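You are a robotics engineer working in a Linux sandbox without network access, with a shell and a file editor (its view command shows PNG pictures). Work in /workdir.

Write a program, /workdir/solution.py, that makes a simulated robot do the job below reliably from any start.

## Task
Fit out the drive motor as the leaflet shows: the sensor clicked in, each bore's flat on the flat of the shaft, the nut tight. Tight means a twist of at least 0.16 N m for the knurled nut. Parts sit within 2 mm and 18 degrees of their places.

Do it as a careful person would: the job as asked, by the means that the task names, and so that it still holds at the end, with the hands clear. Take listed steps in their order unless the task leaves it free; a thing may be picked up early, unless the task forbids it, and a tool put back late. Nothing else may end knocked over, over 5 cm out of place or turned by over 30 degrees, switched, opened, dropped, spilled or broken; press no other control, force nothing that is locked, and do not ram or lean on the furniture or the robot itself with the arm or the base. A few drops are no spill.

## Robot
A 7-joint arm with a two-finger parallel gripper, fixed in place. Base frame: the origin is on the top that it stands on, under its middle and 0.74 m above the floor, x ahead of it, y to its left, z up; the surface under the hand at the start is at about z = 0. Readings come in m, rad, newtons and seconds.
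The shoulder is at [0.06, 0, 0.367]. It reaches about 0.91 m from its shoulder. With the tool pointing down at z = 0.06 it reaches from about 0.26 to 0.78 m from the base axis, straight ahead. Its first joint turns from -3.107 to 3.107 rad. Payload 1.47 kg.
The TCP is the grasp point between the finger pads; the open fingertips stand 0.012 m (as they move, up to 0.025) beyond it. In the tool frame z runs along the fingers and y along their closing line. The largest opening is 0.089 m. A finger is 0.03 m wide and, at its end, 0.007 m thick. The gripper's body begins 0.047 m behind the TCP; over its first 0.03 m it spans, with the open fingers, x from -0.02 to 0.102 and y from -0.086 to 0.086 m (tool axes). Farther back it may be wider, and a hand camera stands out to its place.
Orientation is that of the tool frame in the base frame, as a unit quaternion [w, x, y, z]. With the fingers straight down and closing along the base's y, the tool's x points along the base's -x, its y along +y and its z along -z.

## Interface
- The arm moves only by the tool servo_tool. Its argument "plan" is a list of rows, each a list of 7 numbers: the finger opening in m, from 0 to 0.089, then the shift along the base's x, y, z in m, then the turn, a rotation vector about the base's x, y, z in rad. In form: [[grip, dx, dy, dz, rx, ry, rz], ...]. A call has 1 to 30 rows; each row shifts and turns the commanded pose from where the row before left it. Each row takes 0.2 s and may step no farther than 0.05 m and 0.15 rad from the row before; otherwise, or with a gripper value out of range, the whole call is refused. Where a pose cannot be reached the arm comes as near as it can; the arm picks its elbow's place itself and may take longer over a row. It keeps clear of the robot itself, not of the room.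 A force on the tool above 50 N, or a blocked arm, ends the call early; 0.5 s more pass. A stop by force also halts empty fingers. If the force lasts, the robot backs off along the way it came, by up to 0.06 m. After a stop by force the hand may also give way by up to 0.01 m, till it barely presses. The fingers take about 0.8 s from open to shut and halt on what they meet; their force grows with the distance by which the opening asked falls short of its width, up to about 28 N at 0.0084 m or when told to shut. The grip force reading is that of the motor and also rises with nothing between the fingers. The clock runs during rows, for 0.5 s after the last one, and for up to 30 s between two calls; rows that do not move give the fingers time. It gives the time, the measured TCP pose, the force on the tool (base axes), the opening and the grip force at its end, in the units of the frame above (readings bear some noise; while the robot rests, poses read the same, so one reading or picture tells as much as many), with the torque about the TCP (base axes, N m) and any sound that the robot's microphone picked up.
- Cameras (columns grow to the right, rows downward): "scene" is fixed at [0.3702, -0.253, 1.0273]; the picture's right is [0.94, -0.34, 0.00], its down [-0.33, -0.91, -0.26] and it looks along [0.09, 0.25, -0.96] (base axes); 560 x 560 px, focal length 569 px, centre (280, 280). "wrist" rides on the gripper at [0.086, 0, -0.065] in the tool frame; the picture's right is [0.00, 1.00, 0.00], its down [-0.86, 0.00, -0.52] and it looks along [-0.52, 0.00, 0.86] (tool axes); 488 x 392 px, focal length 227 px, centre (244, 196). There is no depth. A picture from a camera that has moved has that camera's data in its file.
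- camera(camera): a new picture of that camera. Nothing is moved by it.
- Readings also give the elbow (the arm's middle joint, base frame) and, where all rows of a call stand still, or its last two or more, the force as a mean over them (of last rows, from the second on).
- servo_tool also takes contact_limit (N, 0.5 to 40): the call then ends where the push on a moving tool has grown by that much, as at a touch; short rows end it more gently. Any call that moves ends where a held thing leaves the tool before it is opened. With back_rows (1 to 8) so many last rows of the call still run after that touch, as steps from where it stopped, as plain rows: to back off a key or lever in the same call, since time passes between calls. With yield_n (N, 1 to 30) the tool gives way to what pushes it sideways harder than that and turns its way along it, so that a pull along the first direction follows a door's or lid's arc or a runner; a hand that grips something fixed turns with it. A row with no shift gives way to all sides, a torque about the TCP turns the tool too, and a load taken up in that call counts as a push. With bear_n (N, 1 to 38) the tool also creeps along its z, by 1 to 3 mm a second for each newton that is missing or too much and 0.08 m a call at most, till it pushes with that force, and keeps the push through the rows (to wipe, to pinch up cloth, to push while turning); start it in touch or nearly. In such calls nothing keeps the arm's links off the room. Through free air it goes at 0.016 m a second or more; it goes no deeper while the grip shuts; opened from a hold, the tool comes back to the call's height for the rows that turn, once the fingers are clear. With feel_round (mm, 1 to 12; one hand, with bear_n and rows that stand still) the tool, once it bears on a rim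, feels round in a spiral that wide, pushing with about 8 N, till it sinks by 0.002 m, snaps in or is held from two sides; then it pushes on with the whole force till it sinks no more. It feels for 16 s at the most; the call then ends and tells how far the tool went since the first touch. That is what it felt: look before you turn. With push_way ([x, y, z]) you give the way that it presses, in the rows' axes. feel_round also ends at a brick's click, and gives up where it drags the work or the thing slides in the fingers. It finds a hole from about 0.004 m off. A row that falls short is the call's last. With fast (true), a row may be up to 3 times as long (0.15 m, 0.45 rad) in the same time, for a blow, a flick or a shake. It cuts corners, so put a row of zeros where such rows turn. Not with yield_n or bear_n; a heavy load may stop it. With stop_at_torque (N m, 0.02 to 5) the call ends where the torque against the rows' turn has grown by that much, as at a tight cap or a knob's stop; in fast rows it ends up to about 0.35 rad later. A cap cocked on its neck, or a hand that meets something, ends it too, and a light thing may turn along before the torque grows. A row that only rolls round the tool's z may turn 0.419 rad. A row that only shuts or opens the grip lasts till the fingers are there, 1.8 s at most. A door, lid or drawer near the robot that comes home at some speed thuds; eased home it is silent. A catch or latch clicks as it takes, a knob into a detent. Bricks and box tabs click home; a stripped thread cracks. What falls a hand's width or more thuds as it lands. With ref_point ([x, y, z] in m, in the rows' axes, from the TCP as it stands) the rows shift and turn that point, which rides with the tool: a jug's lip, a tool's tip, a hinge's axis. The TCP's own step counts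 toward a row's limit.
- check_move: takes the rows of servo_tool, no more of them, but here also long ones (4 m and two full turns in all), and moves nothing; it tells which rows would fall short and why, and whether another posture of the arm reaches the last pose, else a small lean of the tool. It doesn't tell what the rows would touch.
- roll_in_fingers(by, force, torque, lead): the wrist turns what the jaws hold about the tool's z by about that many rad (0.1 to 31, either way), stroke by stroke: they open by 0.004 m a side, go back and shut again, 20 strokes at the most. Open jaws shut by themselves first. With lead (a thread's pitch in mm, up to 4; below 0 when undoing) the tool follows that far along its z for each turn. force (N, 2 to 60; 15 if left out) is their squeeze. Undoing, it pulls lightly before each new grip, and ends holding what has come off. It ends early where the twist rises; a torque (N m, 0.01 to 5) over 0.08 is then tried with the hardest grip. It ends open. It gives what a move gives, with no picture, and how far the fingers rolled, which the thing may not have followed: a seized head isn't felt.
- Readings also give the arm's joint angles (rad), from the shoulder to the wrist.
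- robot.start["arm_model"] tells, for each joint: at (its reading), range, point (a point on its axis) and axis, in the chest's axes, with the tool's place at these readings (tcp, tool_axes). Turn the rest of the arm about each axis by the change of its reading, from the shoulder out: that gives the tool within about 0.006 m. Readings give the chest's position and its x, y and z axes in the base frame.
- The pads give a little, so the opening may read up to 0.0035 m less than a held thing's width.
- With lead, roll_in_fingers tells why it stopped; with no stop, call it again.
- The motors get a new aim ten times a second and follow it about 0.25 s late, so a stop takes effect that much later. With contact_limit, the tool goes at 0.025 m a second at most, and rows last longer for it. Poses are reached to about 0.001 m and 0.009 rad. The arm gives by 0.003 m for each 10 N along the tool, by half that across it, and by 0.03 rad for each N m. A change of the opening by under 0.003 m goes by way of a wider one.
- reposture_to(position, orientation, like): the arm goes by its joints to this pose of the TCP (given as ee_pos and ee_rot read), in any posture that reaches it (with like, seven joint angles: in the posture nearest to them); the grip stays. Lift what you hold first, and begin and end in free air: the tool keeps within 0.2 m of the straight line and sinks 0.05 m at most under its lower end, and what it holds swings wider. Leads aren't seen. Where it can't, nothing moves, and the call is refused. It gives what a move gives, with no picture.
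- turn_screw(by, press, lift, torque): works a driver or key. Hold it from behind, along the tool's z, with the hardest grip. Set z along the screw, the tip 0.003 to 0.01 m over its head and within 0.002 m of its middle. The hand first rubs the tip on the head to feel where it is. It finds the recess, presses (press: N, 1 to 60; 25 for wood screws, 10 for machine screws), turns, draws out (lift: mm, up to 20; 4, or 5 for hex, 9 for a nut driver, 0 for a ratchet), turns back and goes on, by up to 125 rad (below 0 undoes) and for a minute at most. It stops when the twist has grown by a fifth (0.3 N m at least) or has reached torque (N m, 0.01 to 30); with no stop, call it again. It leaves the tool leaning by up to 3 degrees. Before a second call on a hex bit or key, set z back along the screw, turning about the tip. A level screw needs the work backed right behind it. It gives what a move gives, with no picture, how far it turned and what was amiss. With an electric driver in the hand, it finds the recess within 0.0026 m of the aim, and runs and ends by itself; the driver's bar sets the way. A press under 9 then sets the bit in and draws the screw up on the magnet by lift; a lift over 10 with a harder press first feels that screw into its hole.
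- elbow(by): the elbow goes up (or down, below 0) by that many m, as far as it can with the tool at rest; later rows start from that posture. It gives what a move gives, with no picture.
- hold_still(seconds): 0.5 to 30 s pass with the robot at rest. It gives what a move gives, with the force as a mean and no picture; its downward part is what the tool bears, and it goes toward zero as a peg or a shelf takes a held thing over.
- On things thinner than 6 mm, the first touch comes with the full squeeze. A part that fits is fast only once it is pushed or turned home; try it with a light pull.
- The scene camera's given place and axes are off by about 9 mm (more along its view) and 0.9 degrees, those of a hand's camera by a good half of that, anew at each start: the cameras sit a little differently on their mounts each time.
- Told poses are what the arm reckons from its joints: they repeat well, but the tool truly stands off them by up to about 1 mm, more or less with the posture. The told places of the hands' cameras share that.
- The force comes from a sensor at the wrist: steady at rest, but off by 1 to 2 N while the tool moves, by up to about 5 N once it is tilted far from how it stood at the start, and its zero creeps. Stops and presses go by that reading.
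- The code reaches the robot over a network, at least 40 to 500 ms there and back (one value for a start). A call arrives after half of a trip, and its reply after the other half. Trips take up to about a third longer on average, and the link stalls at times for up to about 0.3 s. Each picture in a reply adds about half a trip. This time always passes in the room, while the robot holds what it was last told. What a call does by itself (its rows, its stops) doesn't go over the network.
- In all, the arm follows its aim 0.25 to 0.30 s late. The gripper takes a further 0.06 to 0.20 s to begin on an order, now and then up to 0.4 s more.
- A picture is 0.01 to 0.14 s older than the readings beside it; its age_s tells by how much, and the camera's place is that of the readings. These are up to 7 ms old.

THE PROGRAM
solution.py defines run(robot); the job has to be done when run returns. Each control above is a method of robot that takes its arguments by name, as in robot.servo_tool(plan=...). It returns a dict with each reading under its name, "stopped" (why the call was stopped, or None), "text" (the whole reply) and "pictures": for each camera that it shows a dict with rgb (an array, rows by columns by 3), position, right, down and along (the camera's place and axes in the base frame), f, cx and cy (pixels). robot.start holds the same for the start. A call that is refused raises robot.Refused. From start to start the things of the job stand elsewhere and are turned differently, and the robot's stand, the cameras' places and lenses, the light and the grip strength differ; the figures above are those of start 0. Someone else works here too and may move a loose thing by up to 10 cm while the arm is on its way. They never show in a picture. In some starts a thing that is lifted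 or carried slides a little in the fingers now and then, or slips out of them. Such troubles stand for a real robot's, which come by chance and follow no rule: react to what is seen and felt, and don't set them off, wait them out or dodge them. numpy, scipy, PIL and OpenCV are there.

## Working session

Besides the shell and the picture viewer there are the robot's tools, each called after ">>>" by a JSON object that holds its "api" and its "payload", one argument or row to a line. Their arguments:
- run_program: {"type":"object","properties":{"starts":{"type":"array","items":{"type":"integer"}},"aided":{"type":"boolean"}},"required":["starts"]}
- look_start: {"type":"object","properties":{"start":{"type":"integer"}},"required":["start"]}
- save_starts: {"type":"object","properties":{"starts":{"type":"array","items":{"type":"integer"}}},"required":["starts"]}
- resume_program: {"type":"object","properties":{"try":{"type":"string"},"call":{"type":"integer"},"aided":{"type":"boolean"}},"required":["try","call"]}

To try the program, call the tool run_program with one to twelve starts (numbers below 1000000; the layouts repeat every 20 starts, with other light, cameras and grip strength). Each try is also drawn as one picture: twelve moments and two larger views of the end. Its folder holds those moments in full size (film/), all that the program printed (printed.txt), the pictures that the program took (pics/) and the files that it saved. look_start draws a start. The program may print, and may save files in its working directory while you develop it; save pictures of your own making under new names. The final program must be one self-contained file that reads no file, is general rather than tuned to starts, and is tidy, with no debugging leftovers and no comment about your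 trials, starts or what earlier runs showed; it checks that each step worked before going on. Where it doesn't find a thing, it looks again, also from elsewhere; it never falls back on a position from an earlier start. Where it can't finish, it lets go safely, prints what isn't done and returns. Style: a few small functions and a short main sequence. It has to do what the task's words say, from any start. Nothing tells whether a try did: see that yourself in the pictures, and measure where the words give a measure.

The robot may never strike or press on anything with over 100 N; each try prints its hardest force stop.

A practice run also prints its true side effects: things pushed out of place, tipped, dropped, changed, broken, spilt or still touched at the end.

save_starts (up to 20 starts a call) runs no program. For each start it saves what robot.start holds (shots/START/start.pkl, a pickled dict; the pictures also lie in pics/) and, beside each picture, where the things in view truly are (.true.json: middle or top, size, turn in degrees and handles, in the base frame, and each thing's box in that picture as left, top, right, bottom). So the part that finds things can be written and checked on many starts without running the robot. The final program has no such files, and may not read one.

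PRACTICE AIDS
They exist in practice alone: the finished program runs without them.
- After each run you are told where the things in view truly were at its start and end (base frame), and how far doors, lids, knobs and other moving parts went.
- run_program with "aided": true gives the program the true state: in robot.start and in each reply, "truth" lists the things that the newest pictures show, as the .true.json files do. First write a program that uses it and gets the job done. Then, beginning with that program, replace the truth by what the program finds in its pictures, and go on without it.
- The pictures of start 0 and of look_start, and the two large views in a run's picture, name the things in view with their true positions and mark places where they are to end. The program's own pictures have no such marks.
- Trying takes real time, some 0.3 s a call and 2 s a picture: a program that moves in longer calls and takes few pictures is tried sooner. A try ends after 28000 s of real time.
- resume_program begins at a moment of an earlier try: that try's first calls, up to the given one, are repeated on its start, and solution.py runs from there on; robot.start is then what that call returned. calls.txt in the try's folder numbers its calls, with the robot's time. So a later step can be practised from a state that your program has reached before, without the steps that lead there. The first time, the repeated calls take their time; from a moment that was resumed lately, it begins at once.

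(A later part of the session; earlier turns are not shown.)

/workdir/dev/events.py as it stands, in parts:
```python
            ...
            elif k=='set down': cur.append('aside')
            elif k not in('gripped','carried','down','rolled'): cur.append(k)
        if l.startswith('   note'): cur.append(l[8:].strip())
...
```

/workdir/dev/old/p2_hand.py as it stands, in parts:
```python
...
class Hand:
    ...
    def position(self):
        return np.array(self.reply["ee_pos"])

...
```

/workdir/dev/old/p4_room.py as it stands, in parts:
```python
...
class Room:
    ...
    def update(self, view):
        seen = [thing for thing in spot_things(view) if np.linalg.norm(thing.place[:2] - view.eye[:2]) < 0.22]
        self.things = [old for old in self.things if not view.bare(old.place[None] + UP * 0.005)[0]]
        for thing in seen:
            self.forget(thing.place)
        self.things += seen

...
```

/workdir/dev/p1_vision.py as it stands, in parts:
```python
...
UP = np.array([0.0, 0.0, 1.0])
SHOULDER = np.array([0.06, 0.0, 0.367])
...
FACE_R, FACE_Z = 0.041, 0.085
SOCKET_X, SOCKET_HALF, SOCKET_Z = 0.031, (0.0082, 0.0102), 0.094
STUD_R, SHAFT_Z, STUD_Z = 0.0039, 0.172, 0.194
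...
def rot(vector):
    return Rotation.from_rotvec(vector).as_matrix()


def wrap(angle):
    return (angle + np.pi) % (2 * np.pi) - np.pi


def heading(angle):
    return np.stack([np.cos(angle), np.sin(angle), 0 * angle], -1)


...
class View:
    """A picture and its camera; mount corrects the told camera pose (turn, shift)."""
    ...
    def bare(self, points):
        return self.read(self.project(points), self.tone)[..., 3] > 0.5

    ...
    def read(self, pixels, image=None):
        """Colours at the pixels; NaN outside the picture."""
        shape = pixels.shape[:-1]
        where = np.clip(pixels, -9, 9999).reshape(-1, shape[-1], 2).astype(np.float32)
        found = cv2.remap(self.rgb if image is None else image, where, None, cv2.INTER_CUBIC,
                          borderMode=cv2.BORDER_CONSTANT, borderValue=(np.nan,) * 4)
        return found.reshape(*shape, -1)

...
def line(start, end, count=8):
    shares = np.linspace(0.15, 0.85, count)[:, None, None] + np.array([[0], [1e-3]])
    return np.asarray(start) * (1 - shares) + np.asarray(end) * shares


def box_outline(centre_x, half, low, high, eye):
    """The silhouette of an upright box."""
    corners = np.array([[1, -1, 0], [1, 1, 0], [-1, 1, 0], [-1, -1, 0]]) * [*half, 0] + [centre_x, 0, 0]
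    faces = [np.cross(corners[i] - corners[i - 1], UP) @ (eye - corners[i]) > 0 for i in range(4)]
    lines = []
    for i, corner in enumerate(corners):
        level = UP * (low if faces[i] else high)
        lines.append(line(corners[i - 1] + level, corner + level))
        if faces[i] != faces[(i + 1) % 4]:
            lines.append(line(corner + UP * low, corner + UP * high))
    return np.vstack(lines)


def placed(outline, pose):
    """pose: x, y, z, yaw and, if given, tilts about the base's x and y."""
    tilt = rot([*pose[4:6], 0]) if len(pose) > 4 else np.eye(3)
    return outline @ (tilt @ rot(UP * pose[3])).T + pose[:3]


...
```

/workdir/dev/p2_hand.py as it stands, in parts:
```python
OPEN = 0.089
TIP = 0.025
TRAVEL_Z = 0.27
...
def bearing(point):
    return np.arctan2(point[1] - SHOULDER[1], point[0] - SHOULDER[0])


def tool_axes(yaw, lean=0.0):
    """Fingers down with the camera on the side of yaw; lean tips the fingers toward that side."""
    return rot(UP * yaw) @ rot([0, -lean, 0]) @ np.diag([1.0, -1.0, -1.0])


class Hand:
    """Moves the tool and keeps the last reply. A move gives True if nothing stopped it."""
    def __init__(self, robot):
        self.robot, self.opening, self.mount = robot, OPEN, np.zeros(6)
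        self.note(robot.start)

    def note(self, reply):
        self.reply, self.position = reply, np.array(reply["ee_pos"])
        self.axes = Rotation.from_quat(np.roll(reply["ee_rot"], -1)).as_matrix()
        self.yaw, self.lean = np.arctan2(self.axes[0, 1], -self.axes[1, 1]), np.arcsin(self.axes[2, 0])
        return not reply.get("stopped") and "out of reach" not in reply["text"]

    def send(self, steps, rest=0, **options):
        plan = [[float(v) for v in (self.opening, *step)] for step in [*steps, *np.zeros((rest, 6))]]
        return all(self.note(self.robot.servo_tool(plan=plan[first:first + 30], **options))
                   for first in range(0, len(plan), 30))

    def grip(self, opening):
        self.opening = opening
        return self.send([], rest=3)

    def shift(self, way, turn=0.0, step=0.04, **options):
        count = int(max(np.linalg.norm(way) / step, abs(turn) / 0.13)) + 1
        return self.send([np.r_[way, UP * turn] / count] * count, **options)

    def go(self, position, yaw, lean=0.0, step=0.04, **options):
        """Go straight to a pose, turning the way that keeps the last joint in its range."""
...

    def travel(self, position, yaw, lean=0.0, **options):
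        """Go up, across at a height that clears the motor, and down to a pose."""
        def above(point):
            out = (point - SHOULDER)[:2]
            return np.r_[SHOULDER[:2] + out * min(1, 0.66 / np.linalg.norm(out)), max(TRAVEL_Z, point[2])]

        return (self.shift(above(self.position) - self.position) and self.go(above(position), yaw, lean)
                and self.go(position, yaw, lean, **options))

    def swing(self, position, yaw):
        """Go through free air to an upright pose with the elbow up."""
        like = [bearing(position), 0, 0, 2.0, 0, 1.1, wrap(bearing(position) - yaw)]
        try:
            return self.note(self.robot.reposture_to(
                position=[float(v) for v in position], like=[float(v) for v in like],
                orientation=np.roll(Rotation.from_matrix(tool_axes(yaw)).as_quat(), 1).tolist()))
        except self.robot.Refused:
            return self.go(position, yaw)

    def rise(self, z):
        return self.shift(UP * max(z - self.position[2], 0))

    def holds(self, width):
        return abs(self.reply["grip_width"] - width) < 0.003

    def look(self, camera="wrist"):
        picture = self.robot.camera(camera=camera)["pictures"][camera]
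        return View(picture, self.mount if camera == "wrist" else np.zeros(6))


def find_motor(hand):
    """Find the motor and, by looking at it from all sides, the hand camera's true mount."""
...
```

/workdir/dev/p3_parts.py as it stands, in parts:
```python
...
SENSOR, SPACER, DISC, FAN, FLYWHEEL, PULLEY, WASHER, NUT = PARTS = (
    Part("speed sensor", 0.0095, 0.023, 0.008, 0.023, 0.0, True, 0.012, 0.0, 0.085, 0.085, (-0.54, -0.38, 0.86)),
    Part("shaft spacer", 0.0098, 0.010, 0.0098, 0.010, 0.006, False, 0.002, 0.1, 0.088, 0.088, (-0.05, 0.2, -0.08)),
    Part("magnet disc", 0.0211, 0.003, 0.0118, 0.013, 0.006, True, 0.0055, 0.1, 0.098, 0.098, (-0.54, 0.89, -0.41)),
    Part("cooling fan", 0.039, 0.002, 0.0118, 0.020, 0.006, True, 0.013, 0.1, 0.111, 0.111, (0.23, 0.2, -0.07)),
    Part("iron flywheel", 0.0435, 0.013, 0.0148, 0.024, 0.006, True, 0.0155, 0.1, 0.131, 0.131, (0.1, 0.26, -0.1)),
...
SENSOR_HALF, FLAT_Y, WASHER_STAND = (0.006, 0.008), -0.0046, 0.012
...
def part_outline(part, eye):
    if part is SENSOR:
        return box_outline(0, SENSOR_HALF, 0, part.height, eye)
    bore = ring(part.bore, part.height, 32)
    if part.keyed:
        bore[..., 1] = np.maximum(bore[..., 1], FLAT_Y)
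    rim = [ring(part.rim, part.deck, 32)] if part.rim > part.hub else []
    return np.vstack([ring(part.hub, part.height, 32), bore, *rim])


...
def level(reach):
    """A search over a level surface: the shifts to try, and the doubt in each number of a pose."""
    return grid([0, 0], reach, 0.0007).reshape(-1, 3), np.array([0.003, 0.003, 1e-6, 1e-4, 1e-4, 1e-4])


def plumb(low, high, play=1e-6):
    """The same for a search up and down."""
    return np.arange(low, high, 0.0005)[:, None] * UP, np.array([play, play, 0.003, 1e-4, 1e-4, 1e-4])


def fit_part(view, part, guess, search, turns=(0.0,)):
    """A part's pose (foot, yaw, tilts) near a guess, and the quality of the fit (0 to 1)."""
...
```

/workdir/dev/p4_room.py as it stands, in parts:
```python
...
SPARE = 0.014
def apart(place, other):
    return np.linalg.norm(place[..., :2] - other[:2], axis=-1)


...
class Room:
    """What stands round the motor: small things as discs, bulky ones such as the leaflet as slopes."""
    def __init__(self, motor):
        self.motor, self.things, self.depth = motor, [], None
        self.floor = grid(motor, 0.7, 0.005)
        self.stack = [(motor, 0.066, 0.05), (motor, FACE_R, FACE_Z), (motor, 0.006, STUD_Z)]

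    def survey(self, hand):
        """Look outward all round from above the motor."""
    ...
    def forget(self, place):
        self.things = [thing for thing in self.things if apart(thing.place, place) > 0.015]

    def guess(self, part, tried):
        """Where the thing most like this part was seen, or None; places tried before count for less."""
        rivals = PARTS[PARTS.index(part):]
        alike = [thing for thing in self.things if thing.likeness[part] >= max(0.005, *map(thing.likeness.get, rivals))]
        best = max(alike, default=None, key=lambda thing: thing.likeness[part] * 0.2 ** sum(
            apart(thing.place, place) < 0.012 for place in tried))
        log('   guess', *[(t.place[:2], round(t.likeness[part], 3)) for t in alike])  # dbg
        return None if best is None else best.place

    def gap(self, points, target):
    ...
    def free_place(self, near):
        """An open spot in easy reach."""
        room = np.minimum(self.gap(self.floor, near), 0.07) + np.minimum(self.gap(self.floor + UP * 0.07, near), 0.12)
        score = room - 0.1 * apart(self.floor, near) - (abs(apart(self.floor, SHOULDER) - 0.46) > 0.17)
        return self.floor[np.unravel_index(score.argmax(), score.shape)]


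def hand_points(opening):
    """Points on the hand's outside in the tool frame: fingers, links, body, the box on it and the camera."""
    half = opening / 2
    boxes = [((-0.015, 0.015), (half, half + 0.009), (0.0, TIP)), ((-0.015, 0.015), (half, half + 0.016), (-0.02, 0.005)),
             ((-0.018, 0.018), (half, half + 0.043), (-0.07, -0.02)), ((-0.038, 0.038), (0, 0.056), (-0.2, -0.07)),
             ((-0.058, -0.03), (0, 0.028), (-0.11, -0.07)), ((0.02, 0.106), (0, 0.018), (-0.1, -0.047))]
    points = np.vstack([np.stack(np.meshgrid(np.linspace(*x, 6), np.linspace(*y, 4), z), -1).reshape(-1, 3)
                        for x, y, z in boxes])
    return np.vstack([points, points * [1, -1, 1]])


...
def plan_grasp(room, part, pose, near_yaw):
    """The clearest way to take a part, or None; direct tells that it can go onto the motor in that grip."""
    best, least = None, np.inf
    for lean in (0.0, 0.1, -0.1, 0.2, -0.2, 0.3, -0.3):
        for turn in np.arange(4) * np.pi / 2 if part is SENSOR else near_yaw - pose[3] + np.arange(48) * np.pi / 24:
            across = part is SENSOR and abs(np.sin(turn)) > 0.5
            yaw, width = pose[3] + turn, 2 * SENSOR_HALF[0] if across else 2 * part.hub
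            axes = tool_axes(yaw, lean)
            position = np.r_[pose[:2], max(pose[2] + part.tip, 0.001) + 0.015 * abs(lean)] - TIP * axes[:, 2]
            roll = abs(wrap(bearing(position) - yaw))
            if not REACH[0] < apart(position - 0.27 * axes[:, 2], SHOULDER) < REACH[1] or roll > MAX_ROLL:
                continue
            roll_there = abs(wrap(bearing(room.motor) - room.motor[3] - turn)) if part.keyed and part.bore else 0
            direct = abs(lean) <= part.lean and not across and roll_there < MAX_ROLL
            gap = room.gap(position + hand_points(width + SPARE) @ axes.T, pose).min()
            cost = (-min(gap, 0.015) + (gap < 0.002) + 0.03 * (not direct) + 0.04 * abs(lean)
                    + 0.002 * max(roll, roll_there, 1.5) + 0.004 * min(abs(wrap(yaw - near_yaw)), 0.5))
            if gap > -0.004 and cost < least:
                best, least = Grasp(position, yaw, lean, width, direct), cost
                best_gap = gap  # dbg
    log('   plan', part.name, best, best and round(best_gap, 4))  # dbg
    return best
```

```bash
cd /workdir && python3 - <<'E'
s=open('/workdir/dev/p1_vision.py').read()
s=s.replace('''def box_outline(centre_x, half, low, high, eye):
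    """The silhouette of an upright box."""''','''def box_outline(centre_x, half, low, high, eye, lid=False):
    """The silhouette of an upright box; with lid, the near edges of its top too."""''')
s=s.replace('''        level = UP * (low if faces[i] else high)
        lines.append(line(corners[i - 1] + level, corner + level))
''','''        for z in [low] + [high] * lid if faces[i] else [high]:
            lines.append(line(corners[i - 1] + UP * z, corner + UP * z))
''')
open('/workdir/dev/p1_vision.py','w').write(s)
s=open('/workdir/dev/p3_parts.py').read()
s=s.replace("box_outline(0, SENSOR_HALF, 0, part.height, eye)","box_outline(0, SENSOR_HALF, 0, part.height, eye, lid=True)")
open('/workdir/dev/p3_parts.py','w').write(s)

s=open('/workdir/dev/p2_hand.py').read()
a=s.index('    def travel('); b=s.index('    def swing(')
s=s[:a]+'''    def travel(self, position, yaw, lean=0.0, height=TRAVEL_Z):
        """Go up, across at a height that clears the motor, and down to a pose."""
        def above(point):
            out = (point - SHOULDER)[:2]
            return np.r_[SHOULDER[:2] + out * min(1, 0.66 / np.linalg.norm(out)), max(height, point[2])]

        return (self.shift(above(self.position) - self.position)
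                and (np.allclose(above(position), position) or self.go(above(position), yaw, lean))
                and self.go(position, yaw, lean, rest=2))

'''+s[b:]
s=s.replace('''        self.robot, self.opening, self.mount = robot, OPEN, np.zeros(6)
''','''        self.robot, self.opening, self.mount, self.snapped = robot, OPEN, np.zeros(6), False
''')
s=s.replace('''        return not reply.get("stopped") and''','''        self.snapped |= "snap" in str(reply.get("heard"))
        return not reply.get("stopped") and''')
open('/workdir/dev/p2_hand.py','w').write(s)

s=open('/workdir/dev/p4_room.py').read()
s=s.replace('''        self.motor, self.things, self.depth = motor, [], None
''','''        self.motor, self.things, self.blocked, self.depth = motor, [], [], None
''')
s=s.replace("(motor, FACE_R, FACE_Z), (motor, 0.006, STUD_Z)]","(motor, FACE_R + 0.002, SOCKET_Z), (motor, 0.006, STUD_Z)]")
s=s.replace('''        return None if best is None else best.place
''','''        return None if best is None else best.place + UP * WASHER_STAND * (part is WASHER)
''')
s=s.replace('''    boxes = [((-0.015, 0.015), (half, half + 0.009), (0.0, TIP)), ((-0.015, 0.015), (half, half + 0.016), (-0.02, 0.005)),
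             ((-0.018, 0.018), (half, half + 0.043), (-0.07, -0.02)), ((-0.038, 0.038), (0, 0.056), (-0.2, -0.07)),
''','''    boxes = [((-0.015, 0.015), (half, half + 0.009), (0.0, TIP)), ((-0.015, 0.015), (half, half + 0.016), (-0.02, 0.007)),
             ((-0.018, 0.018), (half, half + 0.054), (-0.07, -0.025)), ((-0.038, 0.038), (0, 0.056), (-0.2, -0.07)),
''')
s=s.replace('''            cost = (-min(gap, 0.015) + (gap < 0.002) + 0.03 * (not direct) + 0.04 * abs(lean)
''','''            blocks = sum(apart(position, old.position) < 0.02 and abs(wrap(yaw - old.yaw)) < 0.5 for old in room.blocked)
            cost = (-min(gap, 0.015) + (gap < 0.002) + blocks + 0.03 * (not direct) + 0.04 * abs(lean)
''')
open('/workdir/dev/p4_room.py','w').write(s)
E
cat > dev/p5_job.py <<'E'


HOVER = 0.05
CARRY_Z = 0.215
CHECK_Z = 0.235
LOWEST_OVER_STUD = 0.149
TRIES = 8


def seat_of(part, motor):
    return np.r_[placed(np.array([SOCKET_X * (part is SENSOR), 0, part.seat]), motor), motor[3], 0, 0]


def locate(hand, room, part, place):
    """Come to hover over a part that was seen at a place; gives its pose and the grasp, or None."""
    pose, yaw = np.r_[place[:3], bearing(place), 0, 0], bearing(place)
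    turns = np.arange(-1.5, 1.6, 0.1) if part is SENSOR else (0.0,)
    for looks in range(4):
        grasp = plan_grasp(room, NUT if part is SENSOR and not looks else part, pose, yaw)
        if grasp is None:
            return None
        hover, yaw = grasp.position - HOVER * tool_axes(grasp.yaw, grasp.lean)[:, 2], grasp.yaw
        if looks and np.linalg.norm(hover - hand.position) < 0.015 and abs(wrap(yaw - hand.yaw)) < 0.15:
            return pose, grasp
        hand.opening = grasp.width + SPARE
        if not hand.travel(hover, yaw, grasp.lean):
            say(hand, 'travel failed')  # dbg
            return None
        view = hand.look()
        pose, quality = fit_part(view, part, pose, level(0.014), turns)
        if 0.01 < pose[2] < 0.02 and view.bare(np.r_[pose[:2], 0.002] + 0.011 * heading(np.array([hand.yaw])))[0]:
            pose, quality = fit_part(view, part, pose * [1, 1, 0, 1, 1, 1], level(0.014))
        compare(hand, part, pose, quality)  # dbg
        if quality < 0.25:
            return None
    return None


class Held:
    """A part in the fingers. Its pose is followed in the pictures of the hand camera, which rides along."""

    def __init__(self, hand, part, pose, grasp):
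        self.hand, self.part, self.grasp = hand, part, grasp
        self.fit(hand.look(), pose, level(0.003))

    def fit(self, view, guess, search):
        self.view = view
        self.pose, quality = fit_part(view, self.part, guess, search)
        compare(self.hand, self.part, self.pose, quality)  # dbg
        self.turn = self.pose[3] - self.hand.yaw
        self.offset = (self.hand.position - self.pose[:3]) @ rot(UP * self.hand.yaw)

    def hand_pose(self, goal):
        """The pose of the hand that puts the part's foot at a goal (place, yaw)."""
        yaw = goal[3] - self.turn
        return goal[:3] + rot(UP * yaw) @ self.offset, yaw, self.grasp.lean

    def carry(self, goal):
        """Bring the part to a goal and see how far it has slid; False if it was lost on the way."""
        done = self.hand.travel(*self.hand_pose(goal), CARRY_Z + self.offset[2])
        say(self.hand, 'carried')  # dbg
        if not done or not self.hand.holds(self.grasp.width):
            return False
        view = self.hand.look()
        foot = view.eye + view.axes @ self.view.axes.T @ (self.pose[:3] - self.view.eye)
        compare(self.hand, self.part, np.r_[foot, self.hand.yaw + self.turn], -1)  # dbg
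        self.fit(view, np.r_[foot, self.hand.yaw + self.turn, 0, 0], plumb(-0.014, 0.002))
        return True

    def release(self, z):
        self.hand.send([], rest=3, yield_n=3)
        self.hand.grip(self.grasp.width + SPARE)
        say(self.hand, 'released')  # dbg
        self.hand.rise(z)


def pick(hand, room, part, place):
    """Grip a part where it lies, or give None."""
    found = locate(hand, room, part, place)
    if found is None:
        return None
    pose, grasp = found
    down = HOVER * tool_axes(grasp.yaw, grasp.lean)[:, 2]
    if not (hand.go(grasp.position - 0.8 * down, grasp.yaw, grasp.lean)
            and hand.go(grasp.position, grasp.yaw, grasp.lean, step=0.005, contact_limit=5)):
        room.blocked.append(grasp)
    elif hand.grip(0.0) and hand.holds(grasp.width):
        say(hand, 'gripped')  # dbg
        room.forget(pose)
        return Held(hand, part, pose, grasp)
    say(hand, 'no grip')  # dbg
    hand.look()  # dbg
    hand.grip(grasp.width + SPARE)
    hand.shift(-down)
    return None


def set_aside(hand, room, held):
    """Put the held part down where it can be taken in a better grip; gives that place, or None."""
    place = room.free_place(held.pose)
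    log('   aside', place)  # dbg
    if not held.carry(np.r_[place + UP * 0.03, held.pose[3] + bearing(place) - bearing(held.pose)]):
        return None
    hand.shift(-UP * (held.pose[2] + 0.001), step=0.004, contact_limit=4)
    say(hand, 'set down')  # dbg
    held.release(hand.position[2] + HOVER)
    return place


def lower(hand, held):
    """Lower the held part toward its seat, feeling for the way where it catches; True once it is down."""
    part, down = held.part, held.part.entry + held.offset[2]
    lowest = 0.0 if part is SENSOR else LOWEST_OVER_STUD
    hand.shift(UP * min(max(down - 0.002, lowest) - hand.position[2], 0), step=0.004, contact_limit=9)
    say(hand, 'down %.4f' % down)  # dbg
    for turn in (0.0, 0.0, 0.12, -0.24, None):
        if hand.snapped if part is SENSOR else hand.position[2] < max(down, lowest) + 0.0025:
            return True
        if turn is None or not hand.holds(held.grasp.width):
            return False
        hand.shift(UP * 0.001, turn * part.keyed)
        hand.send([], rest=3, bear_n=10, feel_round=4, push_way=[0, 0, -1])
        say(hand, 'felt')  # dbg


def tighten(hand):
    for _ in range(6):
        hand.note(hand.robot.roll_in_fingers(by=20, lead=1.25, torque=0.25))
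        say(hand, 'rolled')  # dbg
        if hand.reply["stopped"]:
            return "torque asked for" in hand.reply["stopped"]
    return False


def fit_on(hand, room, held):
    """Put the held part on the motor; True if it was felt to go home."""
    part, goal = held.part, seat_of(held.part, room.motor)
    goal[2] = SOCKET_Z + 0.014 if part is SENSOR else CARRY_Z
    if part is SENSOR:
        goal[3] += np.pi * round(held.turn / np.pi)
    elif not part.keyed:
        goal[3] = bearing(goal) + held.turn
    if apart(held.pose, goal) > 0.004 and not held.carry(goal):
        return False
    log('   off goal', (held.pose[:3] - goal[:3]) * 1000, np.degrees(wrap(held.pose[3] - goal[3])))  # dbg
    hand.go(*held.hand_pose(np.r_[goal[:2], held.pose[2], goal[3]]))
    if not lower(hand, held):
        return False
    hand.look()  # dbg
    done = part is not NUT or tighten(hand)
    held.release(CHECK_Z)
    return done


def see_on_motor(hand, room, part, felt):
    """Look for a part on its seat or caught above it; gives its pose or None."""
    seat = seat_of(part, room.motor)
    for turn in (None, 0.0, 0.8, -0.8)[not felt:]:
        if turn is not None:
            hand.opening = OPEN
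            hand.travel(np.r_[seat[:2], CHECK_Z], seat[3] + turn)
        view = hand.look()
        for search, least in ((plumb(-0.002, 0.002, 0.0003), 0.3 if felt else 0.47),
                              (plumb(0.002, STUD_Z + 0.002 - part.seat, 0.001), 0.5)):
            pose, quality = fit_part(view, part, seat, search)
            compare(hand, part, pose, quality)  # dbg
            if quality > least:
                return pose
    return None


def mount_part(hand, room, part):
    """Fetch a part and fit it, starting over from wherever it ends up; True once it is seen seated."""
    tried, place = [], None
    for attempt in range(TRIES):
        hand.part = part.name  # dbg
        log(part.name, attempt)  # dbg
        if place is None:
            hand.travel(room.motor[:3] + UP * 0.33, hand.yaw)
            if abs(hand.reply["joint angles"][2]) > 0.8:
                hand.swing(hand.position, hand.yaw)
            if attempt or part is SENSOR:
                room.survey(hand)
                log('   note', attempt and hand.seen.get(part.name))  # dbg
            place = room.guess(part, tried)
        if place is None:
            continue
        tried.append(place)
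        held, place = pick(hand, room, part, place), None
        if held is None:
            continue
        felt = held.grasp.direct and fit_on(hand, room, held)
        if hand.holds(held.grasp.width):
            place = set_aside(hand, room, held)
            continue
        place = see_on_motor(hand, room, part, felt)
        if place is not None and place[2] < part.seat + 0.0025 and (felt or part not in (SENSOR, NUT)):
            room.stack.append((place, part.rim, part.seat + part.height))
            return True
    return False


def run(robot):
    hand = Hand(robot)
    motor = find_motor(hand)
    room = Room(motor)
    for part in PARTS:
        if not mount_part(hand, room, part):
            print("Not done:", part.name)
            if DROP: continue  # dbg
            break
    hand.rise(0.33)
E
cat > dev/dbg.py <<'E'


import pickle, sys
np.set_printoptions(precision=4, suppress=True, linewidth=200)
_LOG=open("log.txt","w")
def log(*a): print(*a,file=_LOG,flush=True)
_N=[0]
def _look(self, camera="wrist"):
    r=self.robot.camera(camera=camera); picture=r["pictures"][camera]; _N[0]+=1
    self.truth={t['name']:t for t in r.get('truth',[])}
    self.seen=getattr(self,'seen',{}); self.seen.update({k:(t['centre'],t['tilt'],_N[0]) for k,t in self.truth.items()})
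    tag=sys._getframe(1).f_code.co_name.strip('<>_')
    pickle.dump(dict(pic=picture,mount=self.mount,truth=self.truth,tag=tag,read={k:v for k,v in self.reply.items() if k not in('pictures','text','truth')},yaw=self.yaw,lean=self.lean,part=getattr(self,'part',None)),open(f'd_{_N[0]:03d}_{camera}_{tag}.pkl','wb'))
    return View(picture, self.mount if camera == "wrist" else np.zeros(6))
Hand.look=_look
def compare(hand, part, pose, quality):
    t=hand.truth.get(part.name)
    if t:
        c=np.array([*t['centre'][:2],t['foot_top_z'][0]]); R=rot(UP*hand.yaw)
        log(f'   #{_N[0]} seen-true(hand axes)',((pose[:3]-c)@R*1000).round(1),'yaw',round(float(np.degrees(wrap(pose[3]-np.radians(t['yaw'])))),1),'q',round(quality,2),'true in hand',((c-hand.position)@R*1000).round(1),round(float(np.degrees(wrap(np.radians(t['yaw'])-hand.yaw))),1),'tilt',t['tilt'])
    else: log(f'   #{_N[0]} seen',pose,'q',round(quality,2))
def say(hand, tag):
    r=hand.reply
    extra=[l[:200] for l in r['text'].split('\n') if not l.startswith(('clock','ee_','contact_f','ft_','grip_w','finger_f','joint','elbow','chest','mean force'))]
    log(f"   {tag}: t={r['clock']} p={r['ee_pos']} F={r['contact_force']} w={r['grip_width']} q={np.round(r['joint angles'],1).tolist()}",*extra)
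import os
DROP=@DROP@
if DROP:
    TRIES=5
    _send=Hand.send; _count={}
    def _drop_send(self, steps, rest=0, **options):
        callers=[sys._getframe(k).f_code.co_name for k in range(1,5)]
        if callers==['go','travel','carry','fit_on'] and np.hypot(*np.sum(steps,0)[:2])>0.03 and _count.get(self.part,0)<DROP:
            _count[self.part]=_count.get(self.part,0)+1
            rng=np.random.default_rng(int(self.reply['clock']*10)); n=len(steps); k=n-1-rng.integers(0,min(4,n)); w=self.reply['grip_width']
            plan=[[float(v) for v in (0.0 if i<k else w+0.008,*s)] for i,s in enumerate(steps)]
            self.note(self.robot.servo_tool(plan=plan[:30])); self.grip(0.0)
            log('   note DROP',round(float(np.hypot(*np.sum(steps[k:],0)[:2])),3),n-k)
            return False
        return _send(self,steps,rest,**options)
    Hand.send=_drop_send
E
cat > dev/build.sh <<'E'
cd /workdir; cat dev/p1_vision.py dev/p3_parts.py dev/p2_hand.py dev/p4_room.py dev/p5_job.py dev/dbg.py | sed "s/@DROP@/${1:-0}/" > solution.py; python3 -c "import ast;ast.parse(open('solution.py').read())"; wc -l solution.py
E
sed -i "s/elif k not in('gripped','carried','down','rolled')/elif k not in('gripped','carried','down','rolled','released')/" dev/events.py
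python3 /tmp/seat.py | grep sensor; sh dev/build.sh 0; grep -h "heard" runs/016_start6/printed.txt | cut -c1-400
```

```text
sensor pos 12 min [-0.15  0.18  0.77 -0.65 -0.42  0.74 -0.15  0.18] max [ 1.38  0.7   0.93 -0.24 -0.19  1.05  1.38  0.7 ]
813 solution.py
   felt: t=80.6 p=[0.481, -0.1557, 0.1225] F=[0.4, 0.0, 0.1] w=0.0161 q=[0.5, 0.5, -0.8, 2.3, 0.6, 0.6, 0.0] the tool went since the first touch: [-0.0023, 0.0014, -0.0073] heard: snap stopped in row 3: it sank and bears again, or is held from two sides; the commanded pose is now the measured one
```

>>> {"api": "run_program", "payload": {
  "starts": [5,8,12,13],
  "aided": true
}}

```text
start 5: the program ran to its end; ended at 571 s after 253 calls; force stops 0; side effects: none; picture: runs/017_start5/film.png
truly, at the start (base frame, m): shaft spacer middle [0.112, 0.477, 0.005], turned -30.0 degrees; magnet disc middle [0.487, 0.128, 0.007], turned -143.0 degrees; cooling fan middle [0.494, 0.422, 0.01], turned -172.0 degrees; iron flywheel middle [0.153, 0.286, 0.012], turned 24.0 degrees; belt pulley middle [0.255, 0.423, 0.01], turned 74.0 degrees; thrust washer middle [0.64, 0.23, 0.014], turned 0.0 degrees; speed sensor middle [0.522, 0.266, 0.012], turned -102.0 degrees; knurled nut middle [0.404, 0.133, 0.007], turned 101.0 degrees; motor leaflet middle [0.377, 0.597, 0.133], turned 3.0 degrees
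truly, at the end (base frame, m): cooling fan middle [0.42, 0.28, 0.121], turned -1.0 degrees; iron flywheel middle [0.42, 0.28, 0.143], turned -3.0 degrees; belt pulley middle [0.42, 0.28, 0.165], turned 2.0 degrees; knurled nut middle [0.42, 0.28, 0.187], turned 113.0 degrees; motor leaflet middle [0.377, 0.597, 0.133], turned 3.0 degrees

start 8: the program ran to its end; ended at 596 s after 249 calls; force stops 0; side effects: none; picture: runs/017_start8/film.png
truly, at the start (base frame, m): shaft spacer middle [0.538, 0.098, 0.005], turned 35.0 degrees; magnet disc middle [0.656, -0.373, 0.007], turned -8.0 degrees; cooling fan middle [0.741, -0.139, 0.01], turned 108.0 degrees; iron flywheel middle [0.352, 0.23, 0.012], turned 166.0 degrees; belt pulley middle [0.367, -0.127, 0.01], turned -155.0 degrees; thrust washer middle [0.615, -0.29, 0.014], turned -45.0 degrees; speed sensor middle [0.39, 0.007, 0.012], turned 70.0 degrees; knurled nut middle [0.317, 0.027, 0.007], turned -25.0 degrees; motor leaflet middle [0.647, 0.196, 0.133], turned -43.0 degrees
truly, at the end (base frame, m): iron flywheel middle [0.495, -0.099, 0.143], turned -46.0 degrees; belt pulley middle [0.495, -0.099, 0.165], turned -44.0 degrees; knurled nut middle [0.495, -0.099, 0.187], turned -43.0 degrees; motor leaflet middle [0.647, 0.196, 0.133], turned -43.0 degrees

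start 12: the program ran to its end; ended at 448 s after 202 calls; force stops 0; side effects: none; picture: runs/017_start12/film.png
truly, at the start (base frame, m): shaft spacer middle [0.373, 0.188, 0.005], turned 146.0 degrees; magnet disc middle [0.67, -0.351, 0.007], turned 120.0 degrees; cooling fan middle [0.699, -0.157, 0.01], turned -65.0 degrees; iron flywheel middle [0.299, 0.258, 0.012], turned 15.0 degrees; belt pulley middle [0.332, 0.114, 0.01], turned -109.0 degrees; thrust washer middle [0.58, -0.255, 0.014], turned -45.0 degrees; speed sensor middle [0.378, -0.216, 0.012], turned 119.0 degrees; knurled nut middle [0.636, -0.081, 0.007], turned 60.0 degrees; motor leaflet middle [0.685, 0.145, 0.133], turned -40.0 degrees
truly, at the end (base frame, m): cooling fan middle [0.46, -0.064, 0.121], turned -45.0 degrees; iron flywheel middle [0.459, -0.064, 0.143], turned -48.0 degrees; belt pulley middle [0.46, -0.063, 0.165], turned -46.0 degrees; knurled nut middle [0.46, -0.064, 0.187], turned 58.0 degrees; motor leaflet middle [0.685, 0.145, 0.133], turned -40.0 degrees

start 13: the program ran to its end; ended at 503 s after 203 calls; force stops 0; side effects: none; picture: runs/017_start13/film.png
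truly, at the start (base frame, m): shaft spacer middle [0.634, -0.148, 0.005], turned -24.0 degrees; magnet disc middle [0.701, -0.308, 0.007], turned 148.0 degrees; cooling fan middle [0.714, -0.115, 0.01], turned -131.0 degrees; iron flywheel middle [0.407, 0.04, 0.012], turned 140.0 degrees; belt pulley middle [0.346, -0.171, 0.01], turned 79.0 degrees; thrust washer middle [0.615, -0.29, 0.014], turned -45.0 degrees; speed sensor middle [0.527, -0.262, 0.012], turned -173.0 degrees; knurled nut middle [0.311, 0.086, 0.007], turned -96.0 degrees
truly, at the end (base frame, m): iron flywheel middle [0.495, -0.099, 0.143], turned -45.0 degrees; belt pulley middle [0.495, -0.099, 0.165], turned -46.0 degrees; knurled nut middle [0.495, -0.099, 0.187], turned -128.0 degrees; motor leaflet middle [0.767, 0.088, 0.133], turned -49.0 degrees
```

```bash
cd /workdir && ls dev runs && python3 dev/events.py runs/017_* && wc -l solution.py
```

```text
dev:
base.py
build.sh
dbg.py
events.py
geo.py
lib.py
mont.py
old
p1_vision.py
p2_hand.py
p3_parts.py
p4_room.py
p5_job.py
show.sh
tri.py

runs:
002_start15
003_start15
004_start15
005_start15
006_start15
007_start15
008_start15
009_start15
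011_start0
011_start1
011_start2
011_start3
012_start24
012_start25
012_start26
012_start27
012_start28
012_start29
012_start30
012_start31
012_start32
012_start33
012_start34
013_start35
013_start36
013_start37
013_start38
013_start39
014_start0
014_start1
015_start1
015_start2
015_start3
016_start10
016_start11
016_start4
016_start5
016_start6
016_start7
016_start8
016_start9
017_start12
017_start13
017_start5
017_start8
017_start12 sensor0 0 f | spacer0 | disc0 yaw24.0 | fan0 yaw-75.0 | flywheel0 yaw-81.0 | pulley0 yaw19.0 | washer0 | nut0
017_start13 sensor0 0 q0.32 | spacer0 | disc0 yaw18.0 | fan0 yaw-8.0 | flywheel0 yaw-116.0 | pulley0 yaw165.0 | washer0 | nut0
017_start5 sensor0 0 aside | sensor1 | spacer0 | disc0 yaw63.0 | fan0 yaw74.0 | flywheel0 LEFT[0.15 0.29 0.26]row 6 q0.24 yaw-84.0 q0.26 yaw-86.0 q0.2 yaw69.0 q0.24 yaw68.0 q0.23 yaw-171.0 q0.24 yaw-147.0 | flywheel1 ([0.153, 0.285, 0.012], 0, 50) | pulley0 | washer0 SLID[ 0.2 -0.3 -0.4  4.2]t1 | nut0
017_start8 sensor0 0 f q0.3 | spacer0 | disc0 OFF[-75.3  77.4   0. ] | disc1 ([0.692, -0.463, 0.007], 0, 31) aside | disc2 | fan0 SLID[ 4.9  0.7 -2.4 -0.3]t2 q0.34 f f | flywheel0 yaw-136.0 | pulley0 | washer0 | nut0
813 solution.py
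```

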